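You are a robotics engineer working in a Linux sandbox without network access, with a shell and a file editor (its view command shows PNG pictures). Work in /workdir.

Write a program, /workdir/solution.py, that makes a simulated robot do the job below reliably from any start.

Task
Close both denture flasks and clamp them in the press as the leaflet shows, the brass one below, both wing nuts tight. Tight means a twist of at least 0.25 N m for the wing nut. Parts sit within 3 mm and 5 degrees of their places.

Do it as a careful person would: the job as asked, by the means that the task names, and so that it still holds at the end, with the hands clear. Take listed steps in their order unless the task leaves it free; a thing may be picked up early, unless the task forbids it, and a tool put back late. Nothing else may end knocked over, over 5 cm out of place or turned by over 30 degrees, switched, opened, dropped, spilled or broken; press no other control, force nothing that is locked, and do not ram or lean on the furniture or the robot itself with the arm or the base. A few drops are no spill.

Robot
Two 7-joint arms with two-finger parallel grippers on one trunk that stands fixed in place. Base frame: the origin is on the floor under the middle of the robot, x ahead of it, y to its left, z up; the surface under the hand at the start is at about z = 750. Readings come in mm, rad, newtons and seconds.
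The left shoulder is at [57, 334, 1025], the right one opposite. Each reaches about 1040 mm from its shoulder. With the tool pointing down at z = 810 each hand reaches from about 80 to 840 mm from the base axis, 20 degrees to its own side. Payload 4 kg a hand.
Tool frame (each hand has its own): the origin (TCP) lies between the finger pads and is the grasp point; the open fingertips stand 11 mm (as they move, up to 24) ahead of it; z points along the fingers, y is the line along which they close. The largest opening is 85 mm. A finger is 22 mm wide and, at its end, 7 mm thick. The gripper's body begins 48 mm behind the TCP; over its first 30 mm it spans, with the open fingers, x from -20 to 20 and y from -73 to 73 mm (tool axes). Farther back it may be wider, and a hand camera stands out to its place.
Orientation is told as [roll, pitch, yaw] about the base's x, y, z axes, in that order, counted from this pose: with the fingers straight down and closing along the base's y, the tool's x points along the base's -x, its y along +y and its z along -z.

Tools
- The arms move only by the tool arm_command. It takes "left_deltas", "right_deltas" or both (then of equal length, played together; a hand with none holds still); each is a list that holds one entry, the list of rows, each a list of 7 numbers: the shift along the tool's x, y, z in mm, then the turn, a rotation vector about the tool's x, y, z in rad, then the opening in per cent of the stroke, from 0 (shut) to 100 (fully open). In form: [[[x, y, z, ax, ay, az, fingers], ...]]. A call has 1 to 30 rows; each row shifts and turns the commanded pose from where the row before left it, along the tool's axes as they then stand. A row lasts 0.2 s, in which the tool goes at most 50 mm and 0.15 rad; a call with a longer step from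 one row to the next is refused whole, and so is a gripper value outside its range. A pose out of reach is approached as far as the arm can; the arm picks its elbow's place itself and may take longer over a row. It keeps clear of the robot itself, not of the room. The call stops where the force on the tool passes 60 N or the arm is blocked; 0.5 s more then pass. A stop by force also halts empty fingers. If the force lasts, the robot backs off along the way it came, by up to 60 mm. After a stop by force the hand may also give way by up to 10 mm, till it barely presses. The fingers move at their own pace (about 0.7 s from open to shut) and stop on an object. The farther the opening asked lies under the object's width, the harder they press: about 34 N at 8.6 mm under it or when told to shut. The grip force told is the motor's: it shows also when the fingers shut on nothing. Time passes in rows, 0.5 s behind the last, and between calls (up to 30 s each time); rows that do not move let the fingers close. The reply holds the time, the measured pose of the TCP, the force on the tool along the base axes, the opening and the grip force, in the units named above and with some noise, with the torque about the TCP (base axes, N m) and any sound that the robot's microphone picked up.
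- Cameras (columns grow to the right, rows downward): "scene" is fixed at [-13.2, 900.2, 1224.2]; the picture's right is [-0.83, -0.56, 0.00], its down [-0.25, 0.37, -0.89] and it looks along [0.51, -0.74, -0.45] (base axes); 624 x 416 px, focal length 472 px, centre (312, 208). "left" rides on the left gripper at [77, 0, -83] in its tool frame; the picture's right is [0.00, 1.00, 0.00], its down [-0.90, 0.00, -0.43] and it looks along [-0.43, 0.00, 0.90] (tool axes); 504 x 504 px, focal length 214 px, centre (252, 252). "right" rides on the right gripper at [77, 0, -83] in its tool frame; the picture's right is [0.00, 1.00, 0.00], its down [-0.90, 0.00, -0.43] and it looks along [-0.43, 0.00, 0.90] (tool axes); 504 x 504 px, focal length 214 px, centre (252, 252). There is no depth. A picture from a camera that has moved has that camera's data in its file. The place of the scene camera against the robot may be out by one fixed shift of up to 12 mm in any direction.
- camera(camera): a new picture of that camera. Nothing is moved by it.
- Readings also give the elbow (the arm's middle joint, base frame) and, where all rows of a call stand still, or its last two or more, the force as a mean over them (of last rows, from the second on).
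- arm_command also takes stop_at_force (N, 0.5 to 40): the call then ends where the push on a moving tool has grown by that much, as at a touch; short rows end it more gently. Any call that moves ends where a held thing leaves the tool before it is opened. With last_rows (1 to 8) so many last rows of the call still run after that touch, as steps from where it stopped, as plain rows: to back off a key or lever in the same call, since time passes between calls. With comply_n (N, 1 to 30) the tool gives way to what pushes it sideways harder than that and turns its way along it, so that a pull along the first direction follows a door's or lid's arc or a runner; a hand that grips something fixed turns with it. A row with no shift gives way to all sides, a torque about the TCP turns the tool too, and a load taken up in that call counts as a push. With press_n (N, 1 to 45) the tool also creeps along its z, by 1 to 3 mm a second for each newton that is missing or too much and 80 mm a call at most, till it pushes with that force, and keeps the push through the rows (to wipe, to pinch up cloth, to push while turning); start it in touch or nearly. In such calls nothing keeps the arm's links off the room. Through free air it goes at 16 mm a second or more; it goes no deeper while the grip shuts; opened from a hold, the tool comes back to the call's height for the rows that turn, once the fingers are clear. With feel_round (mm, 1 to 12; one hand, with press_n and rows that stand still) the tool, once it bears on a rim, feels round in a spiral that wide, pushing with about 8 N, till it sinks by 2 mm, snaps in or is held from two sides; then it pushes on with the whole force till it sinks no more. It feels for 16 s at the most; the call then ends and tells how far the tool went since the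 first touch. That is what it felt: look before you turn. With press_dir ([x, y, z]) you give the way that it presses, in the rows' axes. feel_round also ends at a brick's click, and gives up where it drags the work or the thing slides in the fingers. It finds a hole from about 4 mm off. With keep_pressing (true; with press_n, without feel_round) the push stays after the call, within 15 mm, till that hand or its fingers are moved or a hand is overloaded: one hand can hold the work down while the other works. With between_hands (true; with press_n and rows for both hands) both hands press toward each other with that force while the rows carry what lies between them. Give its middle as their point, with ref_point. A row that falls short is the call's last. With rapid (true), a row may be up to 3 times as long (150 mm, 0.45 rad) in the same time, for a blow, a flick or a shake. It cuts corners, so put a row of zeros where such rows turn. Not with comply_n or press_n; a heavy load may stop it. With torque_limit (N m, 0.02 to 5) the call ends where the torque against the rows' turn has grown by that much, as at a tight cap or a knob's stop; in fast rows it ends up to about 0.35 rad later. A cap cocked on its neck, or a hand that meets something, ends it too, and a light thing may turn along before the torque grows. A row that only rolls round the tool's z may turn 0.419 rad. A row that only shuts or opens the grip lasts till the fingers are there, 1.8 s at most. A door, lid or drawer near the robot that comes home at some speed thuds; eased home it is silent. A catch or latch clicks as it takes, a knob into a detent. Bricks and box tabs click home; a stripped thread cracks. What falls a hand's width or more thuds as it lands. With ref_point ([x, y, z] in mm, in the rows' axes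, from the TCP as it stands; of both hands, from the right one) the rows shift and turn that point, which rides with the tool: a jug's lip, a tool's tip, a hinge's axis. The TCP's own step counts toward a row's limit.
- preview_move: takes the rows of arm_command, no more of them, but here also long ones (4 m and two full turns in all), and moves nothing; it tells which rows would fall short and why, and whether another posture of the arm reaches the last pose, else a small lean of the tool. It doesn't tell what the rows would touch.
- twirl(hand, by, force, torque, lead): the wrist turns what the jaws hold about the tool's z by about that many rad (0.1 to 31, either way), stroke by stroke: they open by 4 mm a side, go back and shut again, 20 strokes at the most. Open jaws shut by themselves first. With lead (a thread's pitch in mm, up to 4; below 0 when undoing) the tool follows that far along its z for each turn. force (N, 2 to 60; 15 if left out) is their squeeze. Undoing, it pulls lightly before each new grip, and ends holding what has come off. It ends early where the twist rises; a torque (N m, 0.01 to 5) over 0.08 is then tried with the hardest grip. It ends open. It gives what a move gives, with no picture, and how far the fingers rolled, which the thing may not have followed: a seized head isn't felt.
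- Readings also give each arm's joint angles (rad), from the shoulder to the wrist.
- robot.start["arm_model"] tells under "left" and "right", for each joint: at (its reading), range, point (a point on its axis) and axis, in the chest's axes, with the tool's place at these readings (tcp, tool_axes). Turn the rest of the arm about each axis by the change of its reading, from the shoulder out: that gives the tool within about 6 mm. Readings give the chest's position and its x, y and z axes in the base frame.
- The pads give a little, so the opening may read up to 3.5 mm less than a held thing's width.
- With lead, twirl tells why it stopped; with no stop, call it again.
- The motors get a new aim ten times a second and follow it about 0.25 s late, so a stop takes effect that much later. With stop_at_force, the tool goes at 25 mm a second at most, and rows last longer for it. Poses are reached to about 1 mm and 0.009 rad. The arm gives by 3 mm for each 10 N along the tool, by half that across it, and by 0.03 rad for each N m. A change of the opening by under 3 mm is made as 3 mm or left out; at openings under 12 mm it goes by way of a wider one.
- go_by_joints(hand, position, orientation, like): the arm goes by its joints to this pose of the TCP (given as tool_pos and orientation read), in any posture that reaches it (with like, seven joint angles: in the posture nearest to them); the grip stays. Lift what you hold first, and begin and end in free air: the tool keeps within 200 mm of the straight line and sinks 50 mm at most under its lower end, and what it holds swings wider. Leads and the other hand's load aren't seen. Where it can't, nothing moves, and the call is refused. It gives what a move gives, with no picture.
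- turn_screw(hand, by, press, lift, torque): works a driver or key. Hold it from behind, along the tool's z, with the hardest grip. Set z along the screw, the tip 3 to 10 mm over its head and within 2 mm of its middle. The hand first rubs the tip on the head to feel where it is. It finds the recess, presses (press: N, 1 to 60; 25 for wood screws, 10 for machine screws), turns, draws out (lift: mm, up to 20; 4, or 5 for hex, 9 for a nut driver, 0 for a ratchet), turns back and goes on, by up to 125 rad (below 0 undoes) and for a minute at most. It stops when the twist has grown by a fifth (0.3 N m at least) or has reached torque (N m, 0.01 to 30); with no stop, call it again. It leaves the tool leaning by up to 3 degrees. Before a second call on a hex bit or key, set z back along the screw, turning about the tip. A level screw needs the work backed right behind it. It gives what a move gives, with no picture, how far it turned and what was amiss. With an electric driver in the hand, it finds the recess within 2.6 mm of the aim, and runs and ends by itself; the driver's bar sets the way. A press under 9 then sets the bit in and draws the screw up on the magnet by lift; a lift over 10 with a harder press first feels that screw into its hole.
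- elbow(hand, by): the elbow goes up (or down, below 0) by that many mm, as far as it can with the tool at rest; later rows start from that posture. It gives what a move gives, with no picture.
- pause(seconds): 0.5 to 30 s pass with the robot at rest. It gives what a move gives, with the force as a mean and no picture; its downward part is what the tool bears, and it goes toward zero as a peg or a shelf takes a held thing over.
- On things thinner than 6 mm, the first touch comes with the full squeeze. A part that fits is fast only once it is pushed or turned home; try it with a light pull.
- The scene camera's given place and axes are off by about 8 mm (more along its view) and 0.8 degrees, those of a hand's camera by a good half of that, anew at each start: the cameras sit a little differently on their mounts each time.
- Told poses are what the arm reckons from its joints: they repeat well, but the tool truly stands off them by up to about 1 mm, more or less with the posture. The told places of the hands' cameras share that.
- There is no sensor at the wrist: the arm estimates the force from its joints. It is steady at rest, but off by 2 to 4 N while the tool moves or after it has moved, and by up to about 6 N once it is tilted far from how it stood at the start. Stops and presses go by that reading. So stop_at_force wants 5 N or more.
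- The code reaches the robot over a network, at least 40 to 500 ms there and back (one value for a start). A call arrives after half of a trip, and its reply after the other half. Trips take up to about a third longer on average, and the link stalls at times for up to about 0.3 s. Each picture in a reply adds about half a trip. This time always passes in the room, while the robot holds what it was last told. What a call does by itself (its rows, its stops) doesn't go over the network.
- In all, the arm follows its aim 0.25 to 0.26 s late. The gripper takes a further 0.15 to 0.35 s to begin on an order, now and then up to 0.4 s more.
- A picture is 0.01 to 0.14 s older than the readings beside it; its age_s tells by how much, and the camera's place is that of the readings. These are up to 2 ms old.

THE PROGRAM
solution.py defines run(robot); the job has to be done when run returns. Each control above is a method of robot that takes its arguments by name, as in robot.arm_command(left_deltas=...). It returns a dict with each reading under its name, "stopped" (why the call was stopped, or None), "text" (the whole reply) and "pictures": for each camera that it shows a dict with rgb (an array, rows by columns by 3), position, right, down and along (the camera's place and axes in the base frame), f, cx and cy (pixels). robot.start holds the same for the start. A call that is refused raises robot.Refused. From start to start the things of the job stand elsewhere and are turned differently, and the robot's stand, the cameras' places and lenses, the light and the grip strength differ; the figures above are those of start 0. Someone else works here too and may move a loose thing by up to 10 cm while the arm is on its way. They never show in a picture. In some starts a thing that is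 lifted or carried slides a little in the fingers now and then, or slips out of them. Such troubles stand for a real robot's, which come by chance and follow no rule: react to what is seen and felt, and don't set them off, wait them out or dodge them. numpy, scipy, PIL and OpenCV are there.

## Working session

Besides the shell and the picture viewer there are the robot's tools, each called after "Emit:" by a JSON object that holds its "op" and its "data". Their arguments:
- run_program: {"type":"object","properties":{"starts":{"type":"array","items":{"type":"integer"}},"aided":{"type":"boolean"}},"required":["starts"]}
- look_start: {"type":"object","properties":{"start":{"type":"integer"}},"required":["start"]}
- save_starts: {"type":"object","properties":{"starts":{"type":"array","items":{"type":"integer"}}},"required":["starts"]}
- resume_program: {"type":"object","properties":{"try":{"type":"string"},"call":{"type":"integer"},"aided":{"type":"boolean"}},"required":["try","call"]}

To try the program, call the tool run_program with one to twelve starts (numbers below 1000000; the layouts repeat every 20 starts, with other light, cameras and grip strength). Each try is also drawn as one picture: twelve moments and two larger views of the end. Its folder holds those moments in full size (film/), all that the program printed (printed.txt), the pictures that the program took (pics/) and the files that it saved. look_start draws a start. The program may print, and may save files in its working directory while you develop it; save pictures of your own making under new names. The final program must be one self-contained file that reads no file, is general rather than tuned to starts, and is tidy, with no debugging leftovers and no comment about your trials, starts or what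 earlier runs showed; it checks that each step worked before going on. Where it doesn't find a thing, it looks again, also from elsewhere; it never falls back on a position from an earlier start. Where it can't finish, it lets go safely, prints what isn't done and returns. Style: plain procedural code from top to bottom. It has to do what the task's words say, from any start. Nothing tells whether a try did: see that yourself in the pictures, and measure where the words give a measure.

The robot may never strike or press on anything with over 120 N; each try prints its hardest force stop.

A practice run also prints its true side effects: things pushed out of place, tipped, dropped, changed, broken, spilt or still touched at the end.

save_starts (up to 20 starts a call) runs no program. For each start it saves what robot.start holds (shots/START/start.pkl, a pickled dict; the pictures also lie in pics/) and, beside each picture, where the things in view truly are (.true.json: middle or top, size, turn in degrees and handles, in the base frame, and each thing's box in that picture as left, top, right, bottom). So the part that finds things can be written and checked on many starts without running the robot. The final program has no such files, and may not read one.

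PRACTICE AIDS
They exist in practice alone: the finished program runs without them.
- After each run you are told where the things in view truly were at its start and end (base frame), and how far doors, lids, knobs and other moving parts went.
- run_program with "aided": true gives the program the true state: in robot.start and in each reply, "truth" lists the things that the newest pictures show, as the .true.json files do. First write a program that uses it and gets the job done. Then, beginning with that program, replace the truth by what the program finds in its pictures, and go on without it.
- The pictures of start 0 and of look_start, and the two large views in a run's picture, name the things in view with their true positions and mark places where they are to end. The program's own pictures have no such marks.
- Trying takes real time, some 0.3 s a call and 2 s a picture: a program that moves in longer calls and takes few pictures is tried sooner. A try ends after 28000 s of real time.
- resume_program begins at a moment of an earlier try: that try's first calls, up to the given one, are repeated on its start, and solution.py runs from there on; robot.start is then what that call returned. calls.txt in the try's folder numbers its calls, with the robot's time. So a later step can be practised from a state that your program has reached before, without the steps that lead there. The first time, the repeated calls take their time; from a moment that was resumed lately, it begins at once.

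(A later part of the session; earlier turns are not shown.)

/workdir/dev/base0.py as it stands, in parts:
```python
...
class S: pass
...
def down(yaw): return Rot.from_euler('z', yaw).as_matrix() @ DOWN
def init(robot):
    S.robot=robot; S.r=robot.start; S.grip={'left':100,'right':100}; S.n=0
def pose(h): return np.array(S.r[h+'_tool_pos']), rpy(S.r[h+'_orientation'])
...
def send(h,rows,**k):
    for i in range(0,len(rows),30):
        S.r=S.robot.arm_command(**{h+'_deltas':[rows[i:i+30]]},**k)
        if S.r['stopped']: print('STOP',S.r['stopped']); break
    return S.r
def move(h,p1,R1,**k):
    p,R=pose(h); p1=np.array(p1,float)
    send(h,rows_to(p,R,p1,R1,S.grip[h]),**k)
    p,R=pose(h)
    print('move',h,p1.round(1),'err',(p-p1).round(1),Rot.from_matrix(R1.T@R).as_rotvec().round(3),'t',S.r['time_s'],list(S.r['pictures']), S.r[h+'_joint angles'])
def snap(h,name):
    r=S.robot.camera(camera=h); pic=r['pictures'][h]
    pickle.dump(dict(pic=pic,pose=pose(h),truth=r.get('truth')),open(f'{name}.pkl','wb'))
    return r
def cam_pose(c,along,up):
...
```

Emit:
{"op": "run_program", "data": {"starts": [0], "aided": true}}

```text
start 0: the program ran to its end; ended at 39 s after 27 calls; force stops 0; side effects: none; picture: runs/003_start0/film.png
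truly, at the start (base frame, mm): flask press middle [455.0, 115.0, 843.0], turned -90.0 degrees; brass flask bottom middle [318.0, 453.0, 778.0], turned -89.0 degrees; brass flask ring middle [574.0, 505.0, 772.0], turned -12.0 degrees; brass flask lid middle [461.0, 314.0, 766.0], turned 17.0 degrees; alloy flask bottom middle [295.0, 126.0, 770.0], turned -40.0 degrees; alloy flask ring middle [279.0, -65.0, 775.0], turned -4.0 degrees; alloy flask lid middle [524.0, -237.0, 766.0], turned -108.0 degrees; pressure bar middle [314.0, -260.0, 770.0], turned 114.0 degrees; press spring middle [380.0, 562.0, 761.0], turned 32.0 degrees; press spring middle [566.0, 44.0, 761.0], turned 133.0 degrees; wing nut middle [297.0, 557.0, 759.0], turned 12.0 degrees; wing nut middle [363.0, 246.0, 771.0], turned -69.0 degrees; right flask board middle [412.0, -157.0, 758.0], turned -94.0 degrees; left flask board middle [403.0, 384.0, 760.0], turned -89.0 degrees; flask press leaflet middle [739.0, 102.0, 883.0], turned -91.0 degrees
truly, at the end (base frame, mm): flask press middle [455.0, 115.0, 843.0], turned -90.0 degrees; brass flask bottom middle [318.0, 453.0, 778.0], turned -89.0 degrees; brass flask ring middle [574.0, 505.0, 772.0], turned -12.0 degrees; brass flask lid middle [461.0, 314.0, 766.0], turned 17.0 degrees; alloy flask bottom middle [295.0, 126.0, 770.0], turned -40.0 degrees; alloy flask ring middle [279.0, -65.0, 775.0], turned -4.0 degrees; alloy flask lid middle [524.0, -237.0, 766.0], turned -108.0 degrees; pressure bar middle [314.0, -260.0, 770.0], turned 114.0 degrees; press spring middle [380.0, 562.0, 761.0], turned 32.0 degrees; press spring middle [566.0, 44.0, 761.0], turned 133.0 degrees; wing nut middle [297.0, 557.0, 759.0], turned 12.0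 degrees; wing nut middle [363.0, 246.0, 771.0], turned -69.0 degrees; left flask board middle [403.0, 384.0, 760.0], turned -89.0 degrees; right flask board middle [412.0, -157.0, 758.0], turned -94.0 degrees; flask press leaflet middle [739.0, 102.0, 883.0], turned -91.0 degrees
-0.002  0.   ] t 2.8 [] [-0.576, 0.394, -1.159, 1.431, 0.363, 1.545, 2.58]
move left [ 759.6  200.  1039.9] err [ 0.1 -0.2 -1.3] [-0.001 -0.002 -0.002] t 5.3 [] [-0.175, 0.733, -0.848, 1.225, 0.969, 0.932, 2.339]
move left [ 759.6    0.  1039.9] err [-0.4  0.5  1.1] [-0.     0.004 -0.003] t 7.8 [] [0.319, 0.897, -0.724, 0.812, 1.016, 1.173, 2.224]
move left [709.2   0.  949.9] err [ 0.7 -0.8 -0.5] [ 0.001 -0.001  0.008] t 9.9 [] [0.288, 0.86, -0.675, 1.216, 1.145, 0.949, 1.897]
move left [709.2 200.  949.9] err [-0.7  0.9 -1.2] [ 0.    -0.    -0.002] t 12.0 [] [-0.168, 0.693, -0.724, 1.576, 1.134, 0.67, 2.026]
move left [ 600.  200. 1050.] err [-0.3 -0.4  0.6] [ 0.005 -0.007  0.004] t 13.8 [] [-0.15, 0.756, -0.944, 0.981, 0.592, 1.632, 2.553]
move left [ 600.  250. 1000.] err [-0.8 -0.3  0.2] [-0.002  0.    -0.005] t 14.8 [] [-0.281, 0.768, -0.941, 1.148, 0.6, 1.494, 2.587]
move left [ 620.    0. 1000.] err [ 0.   1.5 -0.6] [-0.004  0.005  0.   ] t 17.5 [] [0.363, 1.019, -0.822, 0.504, 0.688, 1.756, 2.41]
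move left [ 450.  250. 1050.] err [ 0.  -0.2  0.1] [0.002 0.    0.   ] t 20.7 [] [-0.574, 0.424, -1.136, 1.566, 0.387, 1.4, 2.548]
move left [ 450.  250. 1050.] err [ 0.1 -0.4 -0.7] [-0.003  0.002  0.002] t 22.5 [] [-0.457, 0.351, -0.915, 1.567, 0.281, 1.367, 1.859]
move left [ 450.  250. 1050.] err [-0.1  0.3  0.9] [ 0.004  0.002 -0.006] t 24.2 [] [-0.344, 0.293, -0.721, 1.574, 0.197, 1.342, 1.138]
move left [ 450.  250. 1050.] err [ 0.7 -0.1 -0.7] [0.002 0.    0.005] t 26.2 [] [-0.223, 0.271, -0.555, 1.576, 0.147, 1.335, 0.398]
move left [ 450.  250. 1050.] err [-0.3 -0.2  0.3] [-0.002 -0.002  0.002] t 28.0 [] [-0.127, 0.253, -0.421, 1.578, 0.103, 1.335, -0.262]
move left [ 450.  250. 1050.] err [-0.7 -0.1  0.1] [0.004 0.    0.002] t 30.2 [] [-0.291, 0.281, -0.649, 1.578, 0.176, 1.339, 0.764]
move left [ 450.  250. 1050.] err [-0.5 -0.2 -0.5] [ 0.002  0.007 -0.004] t 33.8 [] [-0.565, 0.424, -1.121, 1.562, 0.38, 1.403, 2.552]
move left [ 450.  250. 1050.] err [1.  0.6 0.3] [ 0.    -0.004  0.003] t 35.6 [] [-0.665, 0.672, -1.548, 1.564, 0.672, 1.56, 3.06]
move left [ 450.  250. 1050.] err [-1.6 -1.5 -0.9] [ 0.004  0.001 -0.342] t 37.0 [] [-0.482, 1.131, -2.103, 1.571, 1.066, 2.049, 3.063]
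move left [ 450.  250. 1050.] err [-2.2 -2.1 -0.7] [-0.003  0.002 -1.134] t 37.8 [] [-0.482, 1.127, -2.105, 1.578, 1.068, 2.046, 3.063]
move left [ 450.  250. 1050.] err [-3.  -2.7 -1.8] [-0.002  0.003 -1.834] t 38.5 [] [-0.482, 1.129, -2.105, 1.583, 1.066, 2.044, 3.06]
```

```bash
cd /workdir; ls -R runs/003_start0 | head -50; head -60 runs/003_start0/printed.txt | cut -c1-300; cat runs/003_start0/calls.txt | head -8 | cut -c1-200; python3 -c "
from PIL import Image
import glob
fs=sorted(glob.glob('runs/003_start0/pics/*left.png'))
print(fs)
W=Image.new('RGB',(1008*2,1008))
for i,f in enumerate(fs[4:6]):
    W.paste(Image.open(f).rotate(180).resize((1008,1008),Image.BICUBIC),(1008*i,0))
W.save('view/a.png')
"
```

```text
runs/003_start0:
a0.pkl
calls.txt
film
film.png
leaf0.pkl
leaf1.pkl
leaf2.pkl
leaf3.pkl
leafa.pkl
leafb.pkl
pics
printed.txt
solution.py

runs/003_start0/film:
00_0s.png
01_5s.png
02_5s.png
03_12s.png
04_17s.png
05_17s.png
06_24s.png
07_24s.png
08_30s.png
09_36s.png
10_36s.png
11_39s.png

runs/003_start0/pics:
000_left.json
000_left.png
000_right.json
000_right.png
000_scene.json
000_scene.png
002_left.json
002_left.png
006_left.json
006_left.png
008_left.json
008_left.png
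010_left.json
010_left.png
013_left.json
013_left.png
016_left.json
016_left.png
019_left.json
019_left.png
move right [ 400. -300. 1100.] err [-0.4 -0.2  0.5] [-0.005 -0.003 -0.002] t 1.6 [] [-0.335, 0.086, -0.457, 1.604, 0.033, 1.457, 3.019]
time_s: 1.6
left_tool_pos: [468.3, 275.4, 1050.2]
left_orientation: [0.0, 0.0, 0.0]
left_wrist_force: [-0.4, 0.6, -0.2]
left_moment: [0.02, -0.17, -0.01]
left_finger_gap: 85.1
left_gripper_force: 0.2
left_joint angles: [-0.607, 0.463, -1.127, 1.524, 0.419, 1.422, 2.599]
left_elbow: [205.0, 442.0, 1404.1]
right_tool_pos: [399.6, -300.2, 1100.5]
right_orientation: [0.005, -0.003, 0.002]
right_wrist_force: [-1.5, -1.7, 0.0]
right_moment: [0.14, -0.02, 0.16]
right_finger_gap: 85.1
right_gripper_force: 0.0
right_joint angles: [-0.335, 0.086, -0.457, 1.604, 0.033, 1.457, 3.019]
right_elbow: [88.9, -347.1, 1444.0]
right joints allow a turn about the tool's z of: [6.109, 0.0]
chest position: [0.0, -0.0, 1024.7]
chest axes: [[1.0, 0.0, 0.0001], [0.0, 1.0, 0.0], [-0.0001, 0.0, 1.0]]
taken dict_keys(['stopped', 'text', 'taken', 'truth', 'pictures'])
move left [ 450.  250. 1100.] err [-0.4  0.6  0.6] [ 0.    -0.002  0.   ] t 2.8 [] [-0.576, 0.394, -1.159, 1.431, 0.363, 1.545, 2.58]
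move left [ 759.6  200.  1039.9] err [ 0.1 -0.2 -1.3] [-0.001 -0.002 -0.002] t 5.3 [] [-0.175, 0.733, -0.848, 1.225, 0.969, 0.932, 2.339]
move left [ 759.6    0.  1039.9] err [-0.4  0.5  1.1] [-0.     0.004 -0.003] t 7.8 [] [0.319, 0.897, -0.724, 0.812, 1.016, 1.173, 2.224]
move left [709.2   0.  949.9] err [ 0.7 -0.8 -0.5] [ 0.001 -0.001  0.008] t 9.9 [] [0.288, 0.86, -0.675, 1.216, 1.145, 0.949, 1.897]
move left [709.2 200.  949.9] err [-0.7  0.9 -1.2] [ 0.    -0.    -0.002] t 12.0 [] [-0.168, 0.693, -0.724, 1.576, 1.134, 0.67, 2.026]
move left [ 600.  200. 1050.] err [-0.3 -0.4  0.6] [ 0.005 -0.007  0.004] t 13.8 [] [-0.15, 0.756, -0.944, 0.981, 0.592, 1.632, 2.553]
move left [ 600.  250. 1000.] err [-0.8 -0.3  0.2] [-0.002  0.    -0.005] t 14.8 [] [-0.281, 0.768, -0.941, 1.148, 0.6, 1.494, 2.587]
move left [ 620.    0. 1000.] err [ 0.   1.5 -0.6] [-0.004  0.005  0.   ] t 17.5 [] [0.363, 1.019, -0.822, 0.504, 0.688, 1.756, 2.41]
move left [ 450.  250. 1050.] err [ 0.  -0.2  0.1] [0.002 0.    0.   ] t 20.7 [] [-0.574, 0.424, -1.136, 1.566, 0.387, 1.4, 2.548]
move left [ 450.  250. 1050.] err [ 0.1 -0.4 -0.7] [-0.003  0.002  0.002] t 22.5 [] [-0.457, 0.351, -0.915, 1.567, 0.281, 1.367, 1.859]
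move left [ 450.  250. 1050.] err [-0.1  0.3  0.9] [ 0.004  0.002 -0.006] t 24.2 [] [-0.344, 0.293, -0.721, 1.574, 0.197, 1.342, 1.138]
move left [ 450.  250. 1050.] err [ 0.7 -0.1 -0.7] [0.002 0.    0.005] t 26.2 [] [-0.223, 0.271, -0.555, 1.576, 0.147, 1.335, 0.398]
move left [ 450.  250. 1050.] err [-0.3 -0.2  0.3] [-0.002 -0.002  0.002] t 28.0 [] [-0.127, 0.253, -0.421, 1.578, 0.103, 1.335, -0.262]
move left [ 450.  250. 1050.] err [-0.7 -0.1  0.1] [0.004 0.    0.002] t 30.2 [] [-0.291, 0.281, -0.649, 1.578, 0.176, 1.339, 0.764]
move left [ 450.  250. 1050.] err [-0.5 -0.2 -0.5] [ 0.002  0.007 -0.004] t 33.8 [] [-0.565, 0.424, -1.121, 1.562, 0.38, 1.403, 2.552]
move left [ 450.  250. 1050.] err [1.  0.6 0.3] [ 0.    -0.004  0.003] t 35.6 [] [-0.665, 0.672, -1.548, 1.564, 0.672, 1.56, 3.06]
move left [ 450.  250. 1050.] err [-1.6 -1.5 -0.9] [ 0.004  0.001 -0.342] t 37.0 [] [-0.482, 1.131, -2.103, 1.571, 1.066, 2.049, 3.063]
move left [ 450.  250. 1050.] err [-2.2 -2.1 -0.7] [-0.003  0.002 -1.134] t 37.8 [] [-0.482, 1.127, -2.105, 1.578, 1.068, 2.046, 3.063]
move left [ 450.  250. 1050.] err [-3.  -2.7 -1.8] [-0.002  0.003 -1.834] t 38.5 [] [-0.482, 1.129, -2.105, 1.583, 1.066, 2.044, 3.06]
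1 1.6 s arm_command
2 1.7 s camera
3 2.8 s arm_command
4 5.3 s arm_command
5 5.4 s camera
6 7.8 s arm_command
7 7.9 s camera
8 9.9 s arm_command
['runs/003_start0/pics/000_left.png', 'runs/003_start0/pics/002_left.png', 'runs/003_start0/pics/006_left.png', 'runs/003_start0/pics/008_left.png', 'runs/003_start0/pics/010_left.png', 'runs/003_start0/pics/013_left.png', 'runs/003_start0/pics/016_left.png', 'runs/003_start0/pics/019_left.png']
```

View /workdir/view/a.png

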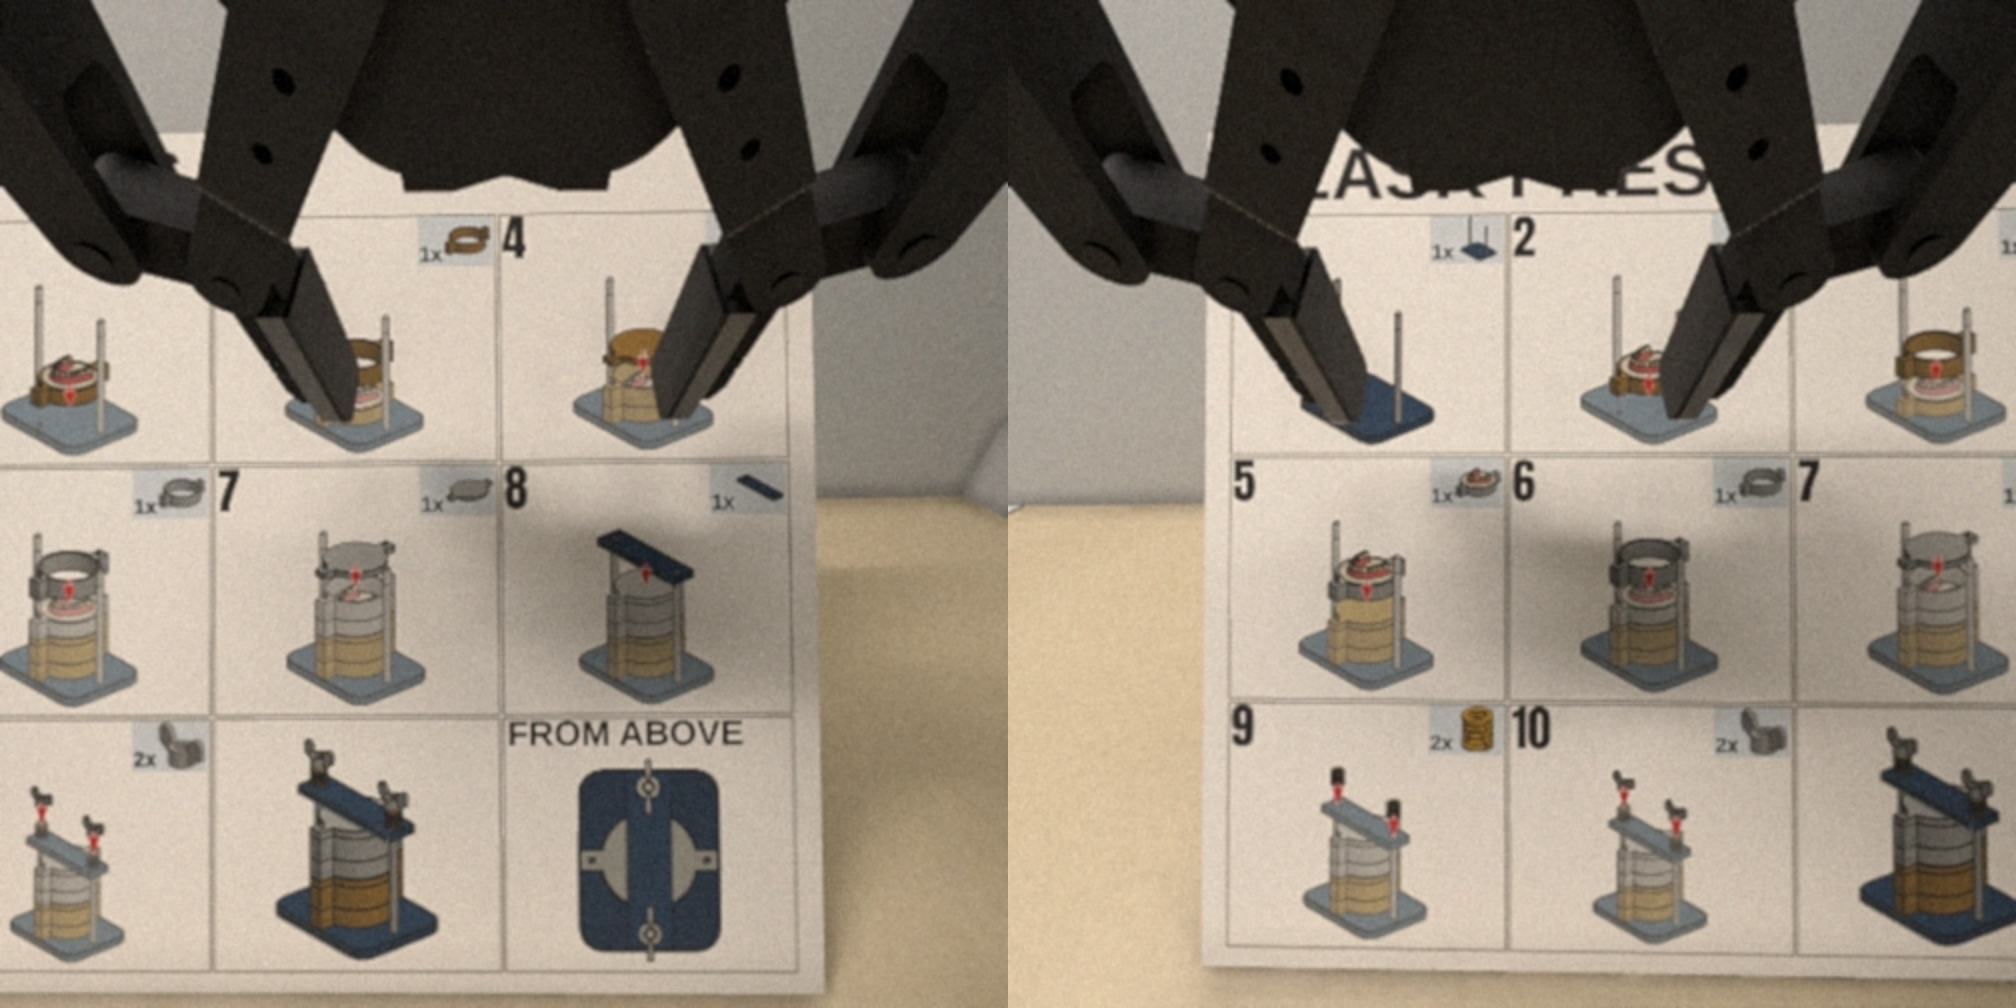

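```bash
cd /workdir; cat dev/base0.py > solution.py; cat >> solution.py <<'E'
def look(h,name,q,az,el,D):
    a=np.array([math.cos(az)*math.cos(el),math.sin(az)*math.cos(el),-math.sin(el)])
    p,R=cam_pose(np.array(q)-a*D,a,[-math.cos(az),-math.sin(az),0])
    p0,R0=pose(h)
    move(h,[p0[0],p0[1],max(p0[2],1000)],R0)
    move(h,[p[0],p[1],max(p[2],1000)],R)
    move(h,p,R); snap(h,name)
def over(h,name,q,yaw,z):
    R=down(yaw); p=np.array([q[0],q[1],z])-R@[60,0,0]
    p0,R0=pose(h)
    move(h,[p0[0],p0[1],max(p0[2],980)],R0)
    move(h,[p[0],p[1],max(p[2],980)],R)
    move(h,p,R); snap(h,name)
def run(robot):
    init(robot)
    h='right'
    move('left',[400,520,1100],down(0))
    over(h,'bar',[314,-260],0.3,810)
    over(h,'lid',[524,-237],0.3,795)
    look(h,'lid_s',[524,-237,765],0.3,0.7,150)
    over(h,'ring',[279,-65],0.3,815)
    over(h,'bot',[295,126],0.3,815)
    look(h,'bot_s',[295,126,770],0.9,0.7,150)
    look(h,'ring_s',[279,-65,770],0.9,0.7,150)
    over(h,'nut',[363,246],0.3,805)
    look(h,'nut_s',[363,246,770],0.6,0.7,150)
    over(h,'press',[455,115],0,960)
    over(h,'spring',[566,44],0,960)
    look(h,'press_s',[455,115,930],0.0,0.6,160)
    look(h,'press_s2',[425,115,790],0.0,0.6,160)
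    move(h,[380,115,1000],down(0))
    for i,(y,z) in enumerate([(130,990),(200,940)]):
        q=np.array([645+(z-750)*0.56,y,z])
        a=np.array([0.87,0,-0.49])
        p,R=cam_pose(q-a*140,a,[0,0,-1])
        move(h,p,R); snap(h,f'leaf{i}')
E
```

```text
(no output)
```

Emit:
{"op": "run_program", "data": {"starts": [0], "aided": true}}

```text
start 0: the program ran to its end; ended at 73 s after 58 calls; force stops 0; side effects: none; picture: runs/004_start0/film.png
truly, at the start (base frame, mm): flask press middle [455.0, 115.0, 843.0], turned -90.0 degrees; brass flask bottom middle [318.0, 453.0, 778.0], turned -89.0 degrees; brass flask ring middle [574.0, 505.0, 772.0], turned -12.0 degrees; brass flask lid middle [461.0, 314.0, 766.0], turned 17.0 degrees; alloy flask bottom middle [295.0, 126.0, 770.0], turned -40.0 degrees; alloy flask ring middle [279.0, -65.0, 775.0], turned -4.0 degrees; alloy flask lid middle [524.0, -237.0, 766.0], turned -108.0 degrees; pressure bar middle [314.0, -260.0, 770.0], turned 114.0 degrees; press spring middle [380.0, 562.0, 761.0], turned 32.0 degrees; press spring middle [566.0, 44.0, 761.0], turned 133.0 degrees; wing nut middle [297.0, 557.0, 759.0], turned 12.0 degrees; wing nut middle [363.0, 246.0, 771.0], turned -69.0 degrees; right flask board middle [412.0, -157.0, 758.0], turned -94.0 degrees; left flask board middle [403.0, 384.0, 760.0], turned -89.0 degrees; flask press leaflet middle [739.0, 102.0, 883.0], turned -91.0 degrees
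truly, at the end (base frame, mm): flask press middle [455.0, 115.0, 843.0], turned -90.0 degrees; brass flask bottom middle [318.0, 453.0, 778.0], turned -89.0 degrees; brass flask ring middle [574.0, 505.0, 772.0], turned -12.0 degrees; brass flask lid middle [461.0, 314.0, 766.0], turned 17.0 degrees; alloy flask bottom middle [295.0, 126.0, 770.0], turned -40.0 degrees; alloy flask ring middle [279.0, -65.0, 775.0], turned -4.0 degrees; alloy flask lid middle [524.0, -237.0, 766.0], turned -108.0 degrees; pressure bar middle [314.0, -260.0, 770.0], turned 114.0 degrees; press spring middle [380.0, 562.0, 761.0], turned 32.0 degrees; press spring middle [566.0, 44.0, 761.0], turned 133.0 degrees; wing nut middle [297.0, 557.0, 759.0], turned 12.0 degrees; wing nut middle [363.0, 246.0, 771.0], turned -69.0 degrees; flask press leaflet middle [739.0, 102.0, 883.0], turned -91.0 degrees; left flask board middle [403.0, 384.0, 760.0], turned -89.0 degrees
002  0.   ] t 46.8 [] [0.822, 1.3, -0.939, 0.604, 0.895, 1.463, 2.142]
move right [ 419.9  264.5 1000. ] err [ -1.3  -0.4 -38.2] [-0.003 -0.002 -0.   ] t 48.7 [] [1.023, 1.237, -0.878, 0.019, 0.869, 1.888, 2.402]
move right [ 354.5  240.2 1000. ] err [ 0.6  0.  -0.1] [ 0.006 -0.004  0.003] t 50.8 [] [0.705, 0.82, -1.079, 1.262, 1.112, 1.279, 1.939]
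move right [354.5 240.2 822.9] err [-1.2 -0.3 -0.5] [-0.001  0.004 -0.002] t 52.3 [] [0.731, 1.016, -0.913, 1.496, 1.358, 0.988, 1.642]
move right [353.3 239.9 980. ] err [ 0.3 -0.4  0.3] [-0.002  0.002  0.   ] t 53.9 [] [0.696, 0.836, -1.066, 1.3, 1.119, 1.236, 1.92]
move right [515. 115. 980.] err [ 0.  -0.3  0.2] [-0.002 -0.002  0.003] t 55.8 [] [0.506, 1.023, -1.026, 0.698, 0.826, 1.684, 2.046]
move right [515. 115. 960.] err [-0.3  0.4 -0.3] [ 0.    -0.004  0.002] t 56.6 [] [0.49, 1.033, -1.019, 0.756, 0.827, 1.632, 2.023]
move right [514.7 115.4 980. ] err [-0.3 -0.1 -0.2] [0. 0. 0.] t 57.5 [] [0.508, 1.019, -1.018, 0.703, 0.819, 1.679, 2.047]
move right [626.  44. 980.] err [ 0.6 -0.1 -0.3] [ 0.001  0.007 -0.007] t 58.9 [] [0.511, 1.161, -0.934, 0.208, 0.871, 1.859, 2.463]
move right [626.  44. 960.] err [0.2 1.2 1.7] [-0.002 -0.004  0.002] t 59.7 [] [0.457, 1.141, -0.944, 0.367, 0.852, 1.766, 2.382]
move right [ 626.2   45.2 1000. ] err [-0.4 -0.2 -0.2] [-0.003  0.002  0.   ] t 60.9 [] [0.571, 1.173, -0.897, 0.052, 0.878, 1.932, 2.525]
move right [ 431.2  115.  1000. ] err [ 1.2 -0.8 -2. ] [ 0.001 -0.008 -0.002] t 63.4 [] [0.6, 0.691, -0.929, 1.452, 1.115, 1.325, 1.412]
move right [431.2 115.  987.2] err [-0.7  1.2  0.6] [ 0.003  0.001 -0.006] t 64.2 [] [0.606, 0.707, -0.922, 1.457, 1.117, 1.316, 1.405]
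move right [ 430.5  116.2 1000. ] err [-0.4 -0.6 -0.6] [ 0.     0.001 -0.   ] t 65.2 [] [0.604, 0.695, -0.929, 1.438, 1.101, 1.333, 1.429]
move right [ 401.2  115.  1000. ] err [0.4 0.3 0.6] [0.    0.006 0.006] t 66.0 [] [0.635, 0.665, -0.932, 1.482, 1.08, 1.34, 1.363]
move right [401.2 115.  847.2] err [-0.5  0.2 -0. ] [0.    0.002 0.   ] t 67.4 [] [0.703, 0.864, -0.791, 1.682, 1.316, 1.121, 1.044]
move right [ 380.  115. 1000.] err [ 0.5 -0.4 -0.8] [-0.    -0.003 -0.007] t 69.0 [] [0.464, 0.855, -1.155, 1.14, 0.764, 1.567, 1.703]
move right [ 768.3  130.  1035. ] err [-31.1  -4.7  -2.9] [0.002 0.042 0.006] t 71.7 [] [0.719, 1.197, -0.829, 0.044, 1.197, 1.485, 2.433]
move right [740.3 200.  985. ] err [ -3.4 -65.3  40.7] [-0.005  0.033  0.003] t 72.7 [] [0.724, 1.206, -0.824, 0.056, 1.196, 1.463, 2.417]
```

```bash
cd /workdir; cat > dev/mont.py <<'E'
import pickle,sys,numpy as np,cv2
def mont(ims,out,cols,labels=None):
    h=max(i.shape[0] for i in ims);w=max(i.shape[1] for i in ims)
    rows=(len(ims)+cols-1)//cols
    W=np.zeros((rows*h,cols*w,3),np.uint8)
    for k,i in enumerate(ims):
        y,x=k//cols*h,k%cols*w
        W[y:y+i.shape[0],x:x+i.shape[1]]=i
        if labels: cv2.putText(W,str(labels[k]),(x+4,y+16),0,.55,(255,0,0),1,cv2.LINE_AA)
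    cv2.imwrite(out,W[...,::-1])
def L(f): return pickle.load(open(f,'rb'))
def crop(im,x0,y0,x1,y1,s): return cv2.resize(im[y0:y1,x0:x1],None,fx=s,fy=s,interpolation=cv2.INTER_CUBIC)
E
python3 - <<'E'
import sys;sys.path.insert(0,'dev')
from mont import *
d='runs/004_start0/'
n=['bar','lid','ring','bot','lid_s','ring_s','bot_s','nut_s']
ims=[crop(L(d+k+'.pkl')['pic']['rgb'],92,40 if '_s' not in k else 100,412,320 if '_s' not in k else 380,1.5) for k in n]
mont(ims,'view/a.png',4,n)
E
```

```text
(no output)
```

View /workdir/view/a.png

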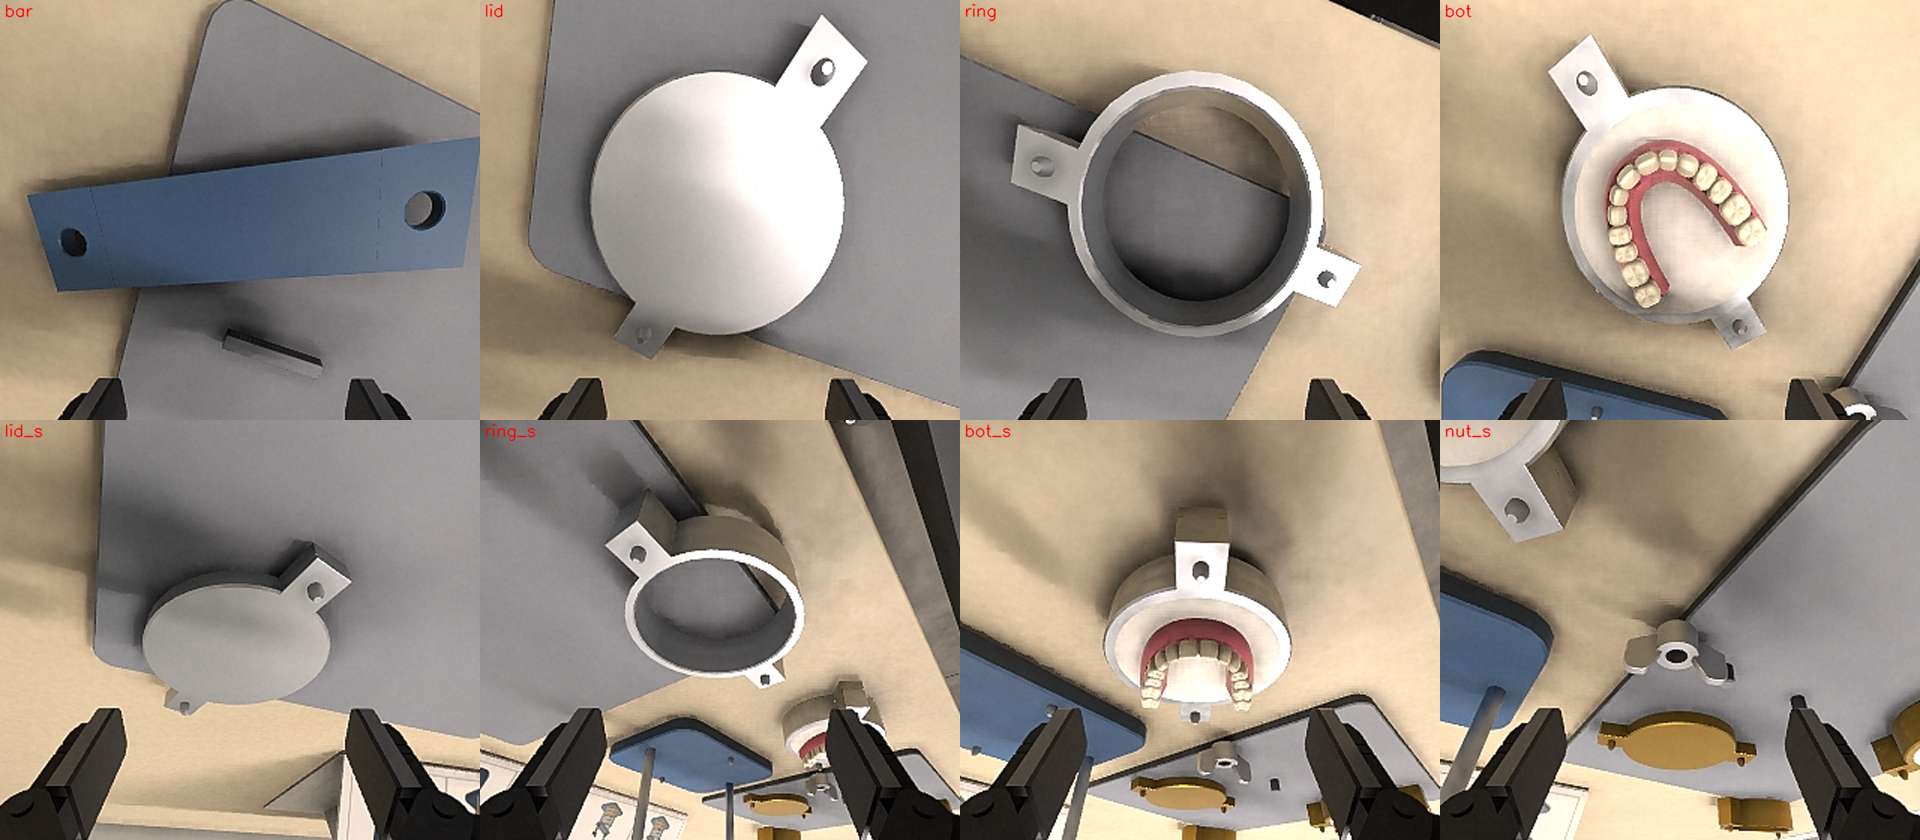

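```bash
cd /workdir; python3 - <<'E'
import sys;sys.path.insert(0,'dev')
from mont import *
d='runs/004_start0/'
g=lambda k:L(d+k+'.pkl')['pic']['rgb']
ims=[crop(g('press'),112,50,392,330,2),crop(g('press_s'),112,80,392,360,2),crop(g('press_s2'),112,80,392,360,2),crop(g('nut'),182,120,322,260,4),crop(g('nut_s'),205,210,298,303,6),crop(g('leaf0')[::-1,::-1],112,180,392,460,2)]
mont(ims,'view/a.png',3)
E
```

```text
(no output)
```

View /workdir/view/a.png

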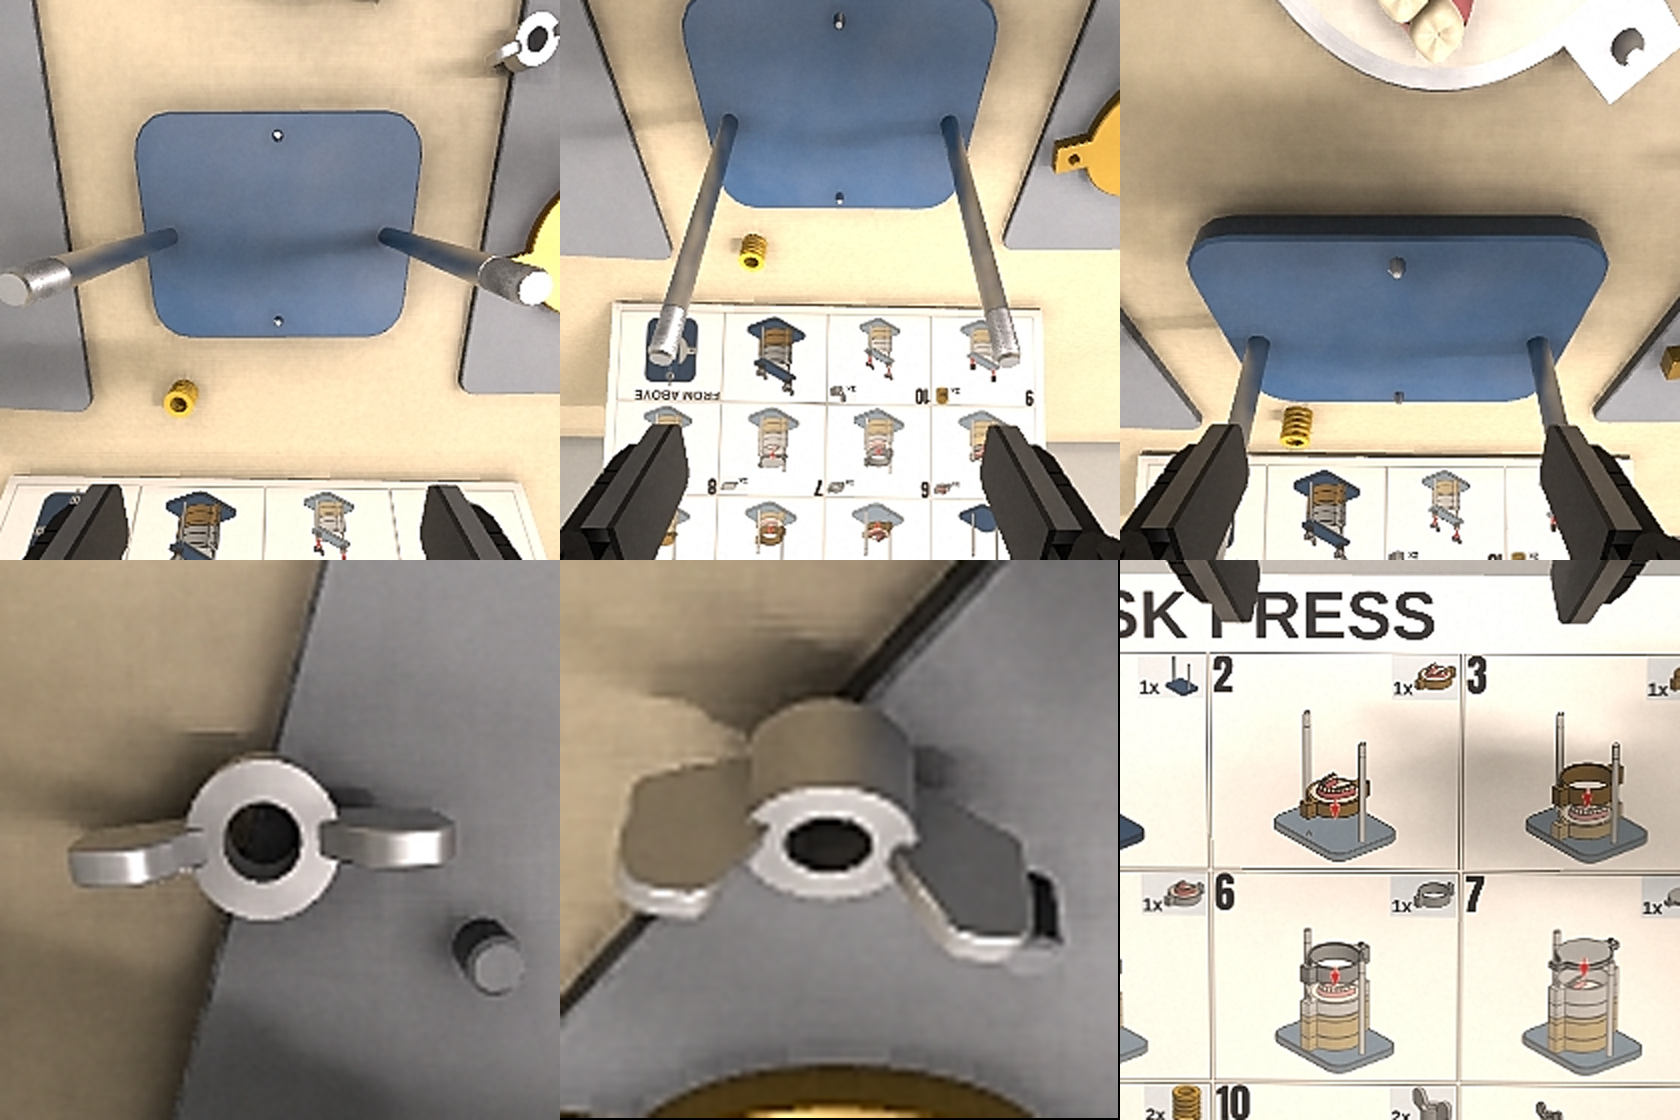

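```bash
cd /workdir; cat dev/base0.py > solution.py; cat >> solution.py <<'E'
def T(r,name):
    return [t for t in r['truth'] if t['name']==name]
def grip(h,g):
    S.grip[h]=g; send(h,[[0,0,0,0,0,0,g]])
def turn_to(h,y0,y1):
    p,R=pose(h)
    n=math.ceil(abs(y1-y0)/0.4)
    if n: send(h,[[0,0,0,0,0,-(y1-y0)/n,S.grip[h]]]*n)
def force(h):
    S.r=S.robot.pause(seconds=1.0); return np.array(S.r[h+'_wrist_force']),np.array(S.r[h+'_moment']),S.r[h+'_finger_gap'],S.r[h+'_gripper_force']
def trial(h,name,yaw0):
    t=T(S.robot.start,name)[0]; c=np.array(t['centre']); a=math.radians(t['yaw']+90)
    # direction from gripped ear to the centre
    if math.cos(a)<0: a+=math.pi
    a=(a+math.pi)%(2*math.pi)-math.pi
    yaw=a+math.pi
    e=c[:2]-53*np.array([math.cos(a),math.sin(a)])
    turn_to(h,yaw0,yaw)
    S.grip[h]=47
    move(h,[*e,pose(h)[0][2]],down(yaw))
    z=t['foot_top_z'][0]+26
    move(h,[*e,z+60],down(yaw)); print('before',force(h))
    move(h,[*e,z],down(yaw))
    snap(h,name+'0')
    grip(h,0); print('gripped',force(h))
    snap(h,name+'1')
    move(h,[*e,z+60],down(yaw)); print('lifted',force(h))
    r=snap(h,name+'2'); print(T(r,name))
    move(h,[e[0]-100,e[1],z+160],down(yaw)); move(h,[*e,z+60],down(yaw)); S.robot.pause(seconds=10)
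    r=snap(h,name+'3'); print(T(r,name))
    move(h,[*e,z+1],down(yaw)); grip(h,47); move(h,[*e,1000],down(yaw))
    return yaw
def run(robot):
    init(robot)
    y=trial('left','brass flask bottom',0)
    y=trial('left','brass flask lid',y)
    y=trial('right','alloy flask ring',0)
    # fingertip reach
    h='right'
    for g in (100,50,20,0):
        S.grip[h]=g
        move(h,[420,-150,795],down(y)); grip(h,g)
        move(h,[420,-150,760],down(y),stop_at_force=6); print(g,pose(h)[0],force(h),pose(h)[0])
    move(h,[420,-150,900],down(y))
E
```

```text
(no output)
```

Emit:
{"op": "run_program", "data": {"starts": [0], "aided": true}}

```text
start 0: the program ran to its end; ended at 128 s after 74 calls; force stops 0; side effects: none; picture: runs/005_start0/film.png
truly, at the start (base frame, mm): flask press middle [455.0, 115.0, 843.0], turned -90.0 degrees; brass flask bottom middle [318.0, 453.0, 778.0], turned -89.0 degrees; brass flask ring middle [574.0, 505.0, 772.0], turned -12.0 degrees; brass flask lid middle [461.0, 314.0, 766.0], turned 17.0 degrees; alloy flask bottom middle [295.0, 126.0, 770.0], turned -40.0 degrees; alloy flask ring middle [279.0, -65.0, 775.0], turned -4.0 degrees; alloy flask lid middle [524.0, -237.0, 766.0], turned -108.0 degrees; pressure bar middle [314.0, -260.0, 770.0], turned 114.0 degrees; press spring middle [380.0, 562.0, 761.0], turned 32.0 degrees; press spring middle [566.0, 44.0, 761.0], turned 133.0 degrees; wing nut middle [297.0, 557.0, 759.0], turned 12.0 degrees; wing nut middle [363.0, 246.0, 771.0], turned -69.0 degrees; right flask board middle [412.0, -157.0, 758.0], turned -94.0 degrees; left flask board middle [403.0, 384.0, 760.0], turned -89.0 degrees; flask press leaflet middle [739.0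, 102.0, 883.0], turned -91.0 degrees
truly, at the end (base frame, mm): flask press middle [455.0, 115.0, 843.0], turned -90.0 degrees; brass flask bottom middle [321.0, 454.0, 778.0], turned -89.0 degrees; brass flask ring middle [574.0, 505.0, 772.0], turned -12.0 degrees; brass flask lid middle [462.0, 315.0, 766.0], turned 16.0 degrees; alloy flask bottom middle [295.0, 126.0, 770.0], turned -40.0 degrees; alloy flask ring middle [279.0, -65.0, 775.0], turned -4.0 degrees; alloy flask lid middle [524.0, -237.0, 766.0], turned -108.0 degrees; pressure bar middle [314.0, -260.0, 770.0], turned 114.0 degrees; press spring middle [380.0, 562.0, 761.0], turned 32.0 degrees; press spring middle [566.0, 44.0, 761.0], turned 133.0 degrees; wing nut middle [297.0, 557.0, 759.0], turned 12.0 degrees; wing nut middle [363.0, 246.0, 771.0], turned -69.0 degrees; right flask board middle [412.0, -157.0, 758.0], turned -94.0 degrees; left flask board middle [403.0, 384.0, 760.0], turned -89.0 degrees; flask press leaflet middle [739.0, 102.0, 883.0], turned -91.0 degrees
54]
move right [ 275.3 -117.9 1000. ] err [-0.2  0.8 -0.4] [-0.003  0.002  0.001] t 104.5 [] [-0.342, 0.201, -1.279, 1.95, 0.213, 1.14, 0.478]
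move right [ 420. -150.  795.] err [-0.3 -0.8  0. ] [ 0.009 -0.003  0.003] t 106.3 [] [-0.065, 0.77, -0.787, 1.962, 0.792, 0.763, 0.298]
STOP stopped in row 1 (right hand): the force on the tool changed by as much as was asked; the commanded pose now lies on the row's line, as far along as the tool got
move right [ 420. -150.  760.] err [0.5 0.1 9.1] [-0.    -0.001 -0.006] t 109.1 [] [-0.023, 0.81, -0.724, 1.981, 0.857, 0.691, 0.251]
100 [ 420.5 -149.9  769.1] (array([ 0.2, -2. , -0.1]), array([0.24, 0.11, 0.25]), 85.1, 0.3) [ 420.7 -149.9  769.1]
move right [ 420. -150.  795.] err [-1.  -0.4  0.2] [-0.004 -0.002  0.003] t 112.0 [] [-0.054, 0.757, -0.773, 1.974, 0.798, 0.742, 0.29]
STOP stopped in row 1 (right hand): the force on the tool changed by as much as was asked; the commanded pose now lies on the row's line, as far along as the tool got
move right [ 420. -150.  760.] err [-0.8  0.3 20.1] [-0.002 -0.002 -0.004] t 114.4 [] [-0.033, 0.785, -0.742, 1.981, 0.827, 0.709, 0.272]
50 [ 419.2 -149.7  780.1] (array([ 0.8, -1.9, -1.5]), array([0.19, 0.22, 0.05]), 42.4, 0.2) [ 419.4 -149.7  780.1]
move right [ 420. -150.  795.] err [ 0.5 -0.3  0. ] [0.005 0.005 0.005] t 117.2 [] [-0.065, 0.763, -0.777, 1.967, 0.784, 0.744, 0.309]
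STOP stopped in row 1 (right hand): the force on the tool changed by as much as was asked; the commanded pose now lies on the row's line, as far along as the tool got
move right [ 420. -150.  760.] err [ 0.   0.3 22.3] [ 0.002 -0.002  0.005] t 119.5 [] [-0.035, 0.782, -0.742, 1.976, 0.813, 0.714, 0.279]
20 [ 420.  -149.7  782.3] (array([ 1. , -2.3, -0.6]), array([0.29, 0.22, 0.07]), 17.6, 0.0) [ 420.1 -149.8  782.3]
move right [ 420. -150.  795.] err [ 0.3 -0.4  0.5] [ 0.002 -0.002 -0.004] t 122.4 [] [-0.056, 0.757, -0.77, 1.969, 0.785, 0.745, 0.312]
STOP stopped in row 1 (right hand): the force on the tool changed by as much as was asked; the commanded pose now lies on the row's line, as far along as the tool got
move right [ 420. -150.  760.] err [ 0.  -0.1 22. ] [ 0.002 -0.    -0.004] t 124.8 [] [-0.035, 0.78, -0.74, 1.976, 0.812, 0.712, 0.29]
0 [ 420.  -150.1  782. ] (array([ 0.5, -1. , -1.7]), array([0.09, 0.2 , 0.06]), 0.0, 27.0) [ 420.3 -150.2  782. ]
move right [ 420. -150.  900.] err [-0.3 -1.1 -0.6] [-0.001  0.007  0.005] t 127.5 [] [-0.185, 0.581, -0.942, 1.862, 0.559, 0.981, 0.492]
```

```bash
cd /workdir; grep -v '^move' runs/005_start0/printed.txt | cut -c1-260
```

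```text
before (array([ 0.3,  0.9, -0.6]), array([ 0.  ,  0.02, -0.08]), 39.7, 0.0)
gripped (array([ 0.2, -0.5,  0.1]), array([ 0.05,  0.09, -0.07]), 17.9, 33.8)
lifted (array([ 0.2,  0.2, -6.3]), array([ 0.04,  0.31, -0.09]), 17.9, 34.2)
[{'name': 'brass flask bottom', 'centre': [318.0, 452.0, 811.0], 'size': [88.0, 124.0, 40.0], 'yaw': -89.0, 'tilt': 28, 'foot_top_z': [763.0, 859.0]}]
[{'name': 'brass flask bottom', 'centre': [319.0, 453.0, 808.0], 'size': [88.0, 124.0, 40.0], 'yaw': -89.0, 'tilt': 32, 'foot_top_z': [758.0, 858.0]}]
before (array([ 0.1,  0.3, -0.1]), array([0.22, 0.04, 0.05]), 40.0, 0.1)
gripped (array([ 0.7, -0.6, -0.7]), array([0.35, 0.01, 0.01]), 17.9, 33.9)
STOP stopped in row 2 (left hand): the held thing left the tool; the commanded pose is now the measured one
lifted (array([ 0.9,  0. , -1.6]), array([0.15, 0.19, 0.04]), 0.0, 26.9)
[{'name': 'brass flask lid', 'centre': [462.0, 315.0, 766.0], 'size': [88.0, 124.0, 16.0], 'yaw': 17.0, 'tilt': 0, 'foot_top_z': [758.0, 774.0]}]
[{'name': 'brass flask lid', 'centre': [462.0, 315.0, 766.0], 'size': [88.0, 124.0, 16.0], 'yaw': 17.0, 'tilt': 0, 'foot_top_z': [758.0, 774.0]}]
before (array([ 1.3, -1. , -4. ]), array([0.16, 0.16, 0.16]), 39.7, 0.0)
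gripped (array([ 0.5, -2. ,  0.1]), array([0.04, 0.21, 0.42]), 17.9, 33.5)
lifted (array([ 1.1, -2.1, -3.3]), array([0.17, 0.1 , 0.23]), 17.9, 33.7)
[{'name': 'alloy flask ring', 'centre': [279.0, -65.0, 835.0], 'size': [88.0, 124.0, 34.0], 'yaw': -4.0, 'tilt': 0, 'foot_top_z': [817.0, 853.0]}]
[{'name': 'alloy flask ring', 'centre': [279.0, -64.0, 834.0], 'size': [88.0, 124.0, 34.0], 'yaw': -4.0, 'tilt': 0, 'foot_top_z': [817.0, 852.0]}]
STOP stopped in row 1 (right hand): the force on the tool changed by as much as was asked; the commanded pose now lies on the row's line, as far along as the tool got
100 [ 420.5 -149.9  769.1] (array([ 0.2, -2. , -0.1]), array([0.24, 0.11, 0.25]), 85.1, 0.3) [ 420.7 -149.9  769.1]
STOP stopped in row 1 (right hand): the force on the tool changed by as much as was asked; the commanded pose now lies on the row's line, as far along as the tool got
50 [ 419.2 -149.7  780.1] (array([ 0.8, -1.9, -1.5]), array([0.19, 0.22, 0.05]), 42.4, 0.2) [ 419.4 -149.7  780.1]
STOP stopped in row 1 (right hand): the force on the tool changed by as much as was asked; the commanded pose now lies on the row's line, as far along as the tool got
20 [ 420.  -149.7  782.3] (array([ 1. , -2.3, -0.6]), array([0.29, 0.22, 0.07]), 17.6, 0.0) [ 420.1 -149.8  782.3]
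STOP stopped in row 1 (right hand): the force on the tool changed by as much as was asked; the commanded pose now lies on the row's line, as far along as the tool got
0 [ 420.  -150.1  782. ] (array([ 0.5, -1. , -1.7]), array([0.09, 0.2 , 0.06]), 0.0, 27.0) [ 420.3 -150.2  782. ]
```

```bash
cd /workdir; python3 - <<'E'
import sys;sys.path.insert(0,'dev')
from mont import *
d='runs/005_start0/'
g=lambda k:L(d+k+'.pkl')['pic']['rgb']
n=['brass flask bottom1','brass flask bottom2','brass flask lid0','brass flask lid1','alloy flask ring1','alloy flask ring2']
ims=[crop(g(k),72,0,432,400,1.3) for k in n]
mont(ims,'view/a.png',3,n)
E
```

```text
(no output)
```

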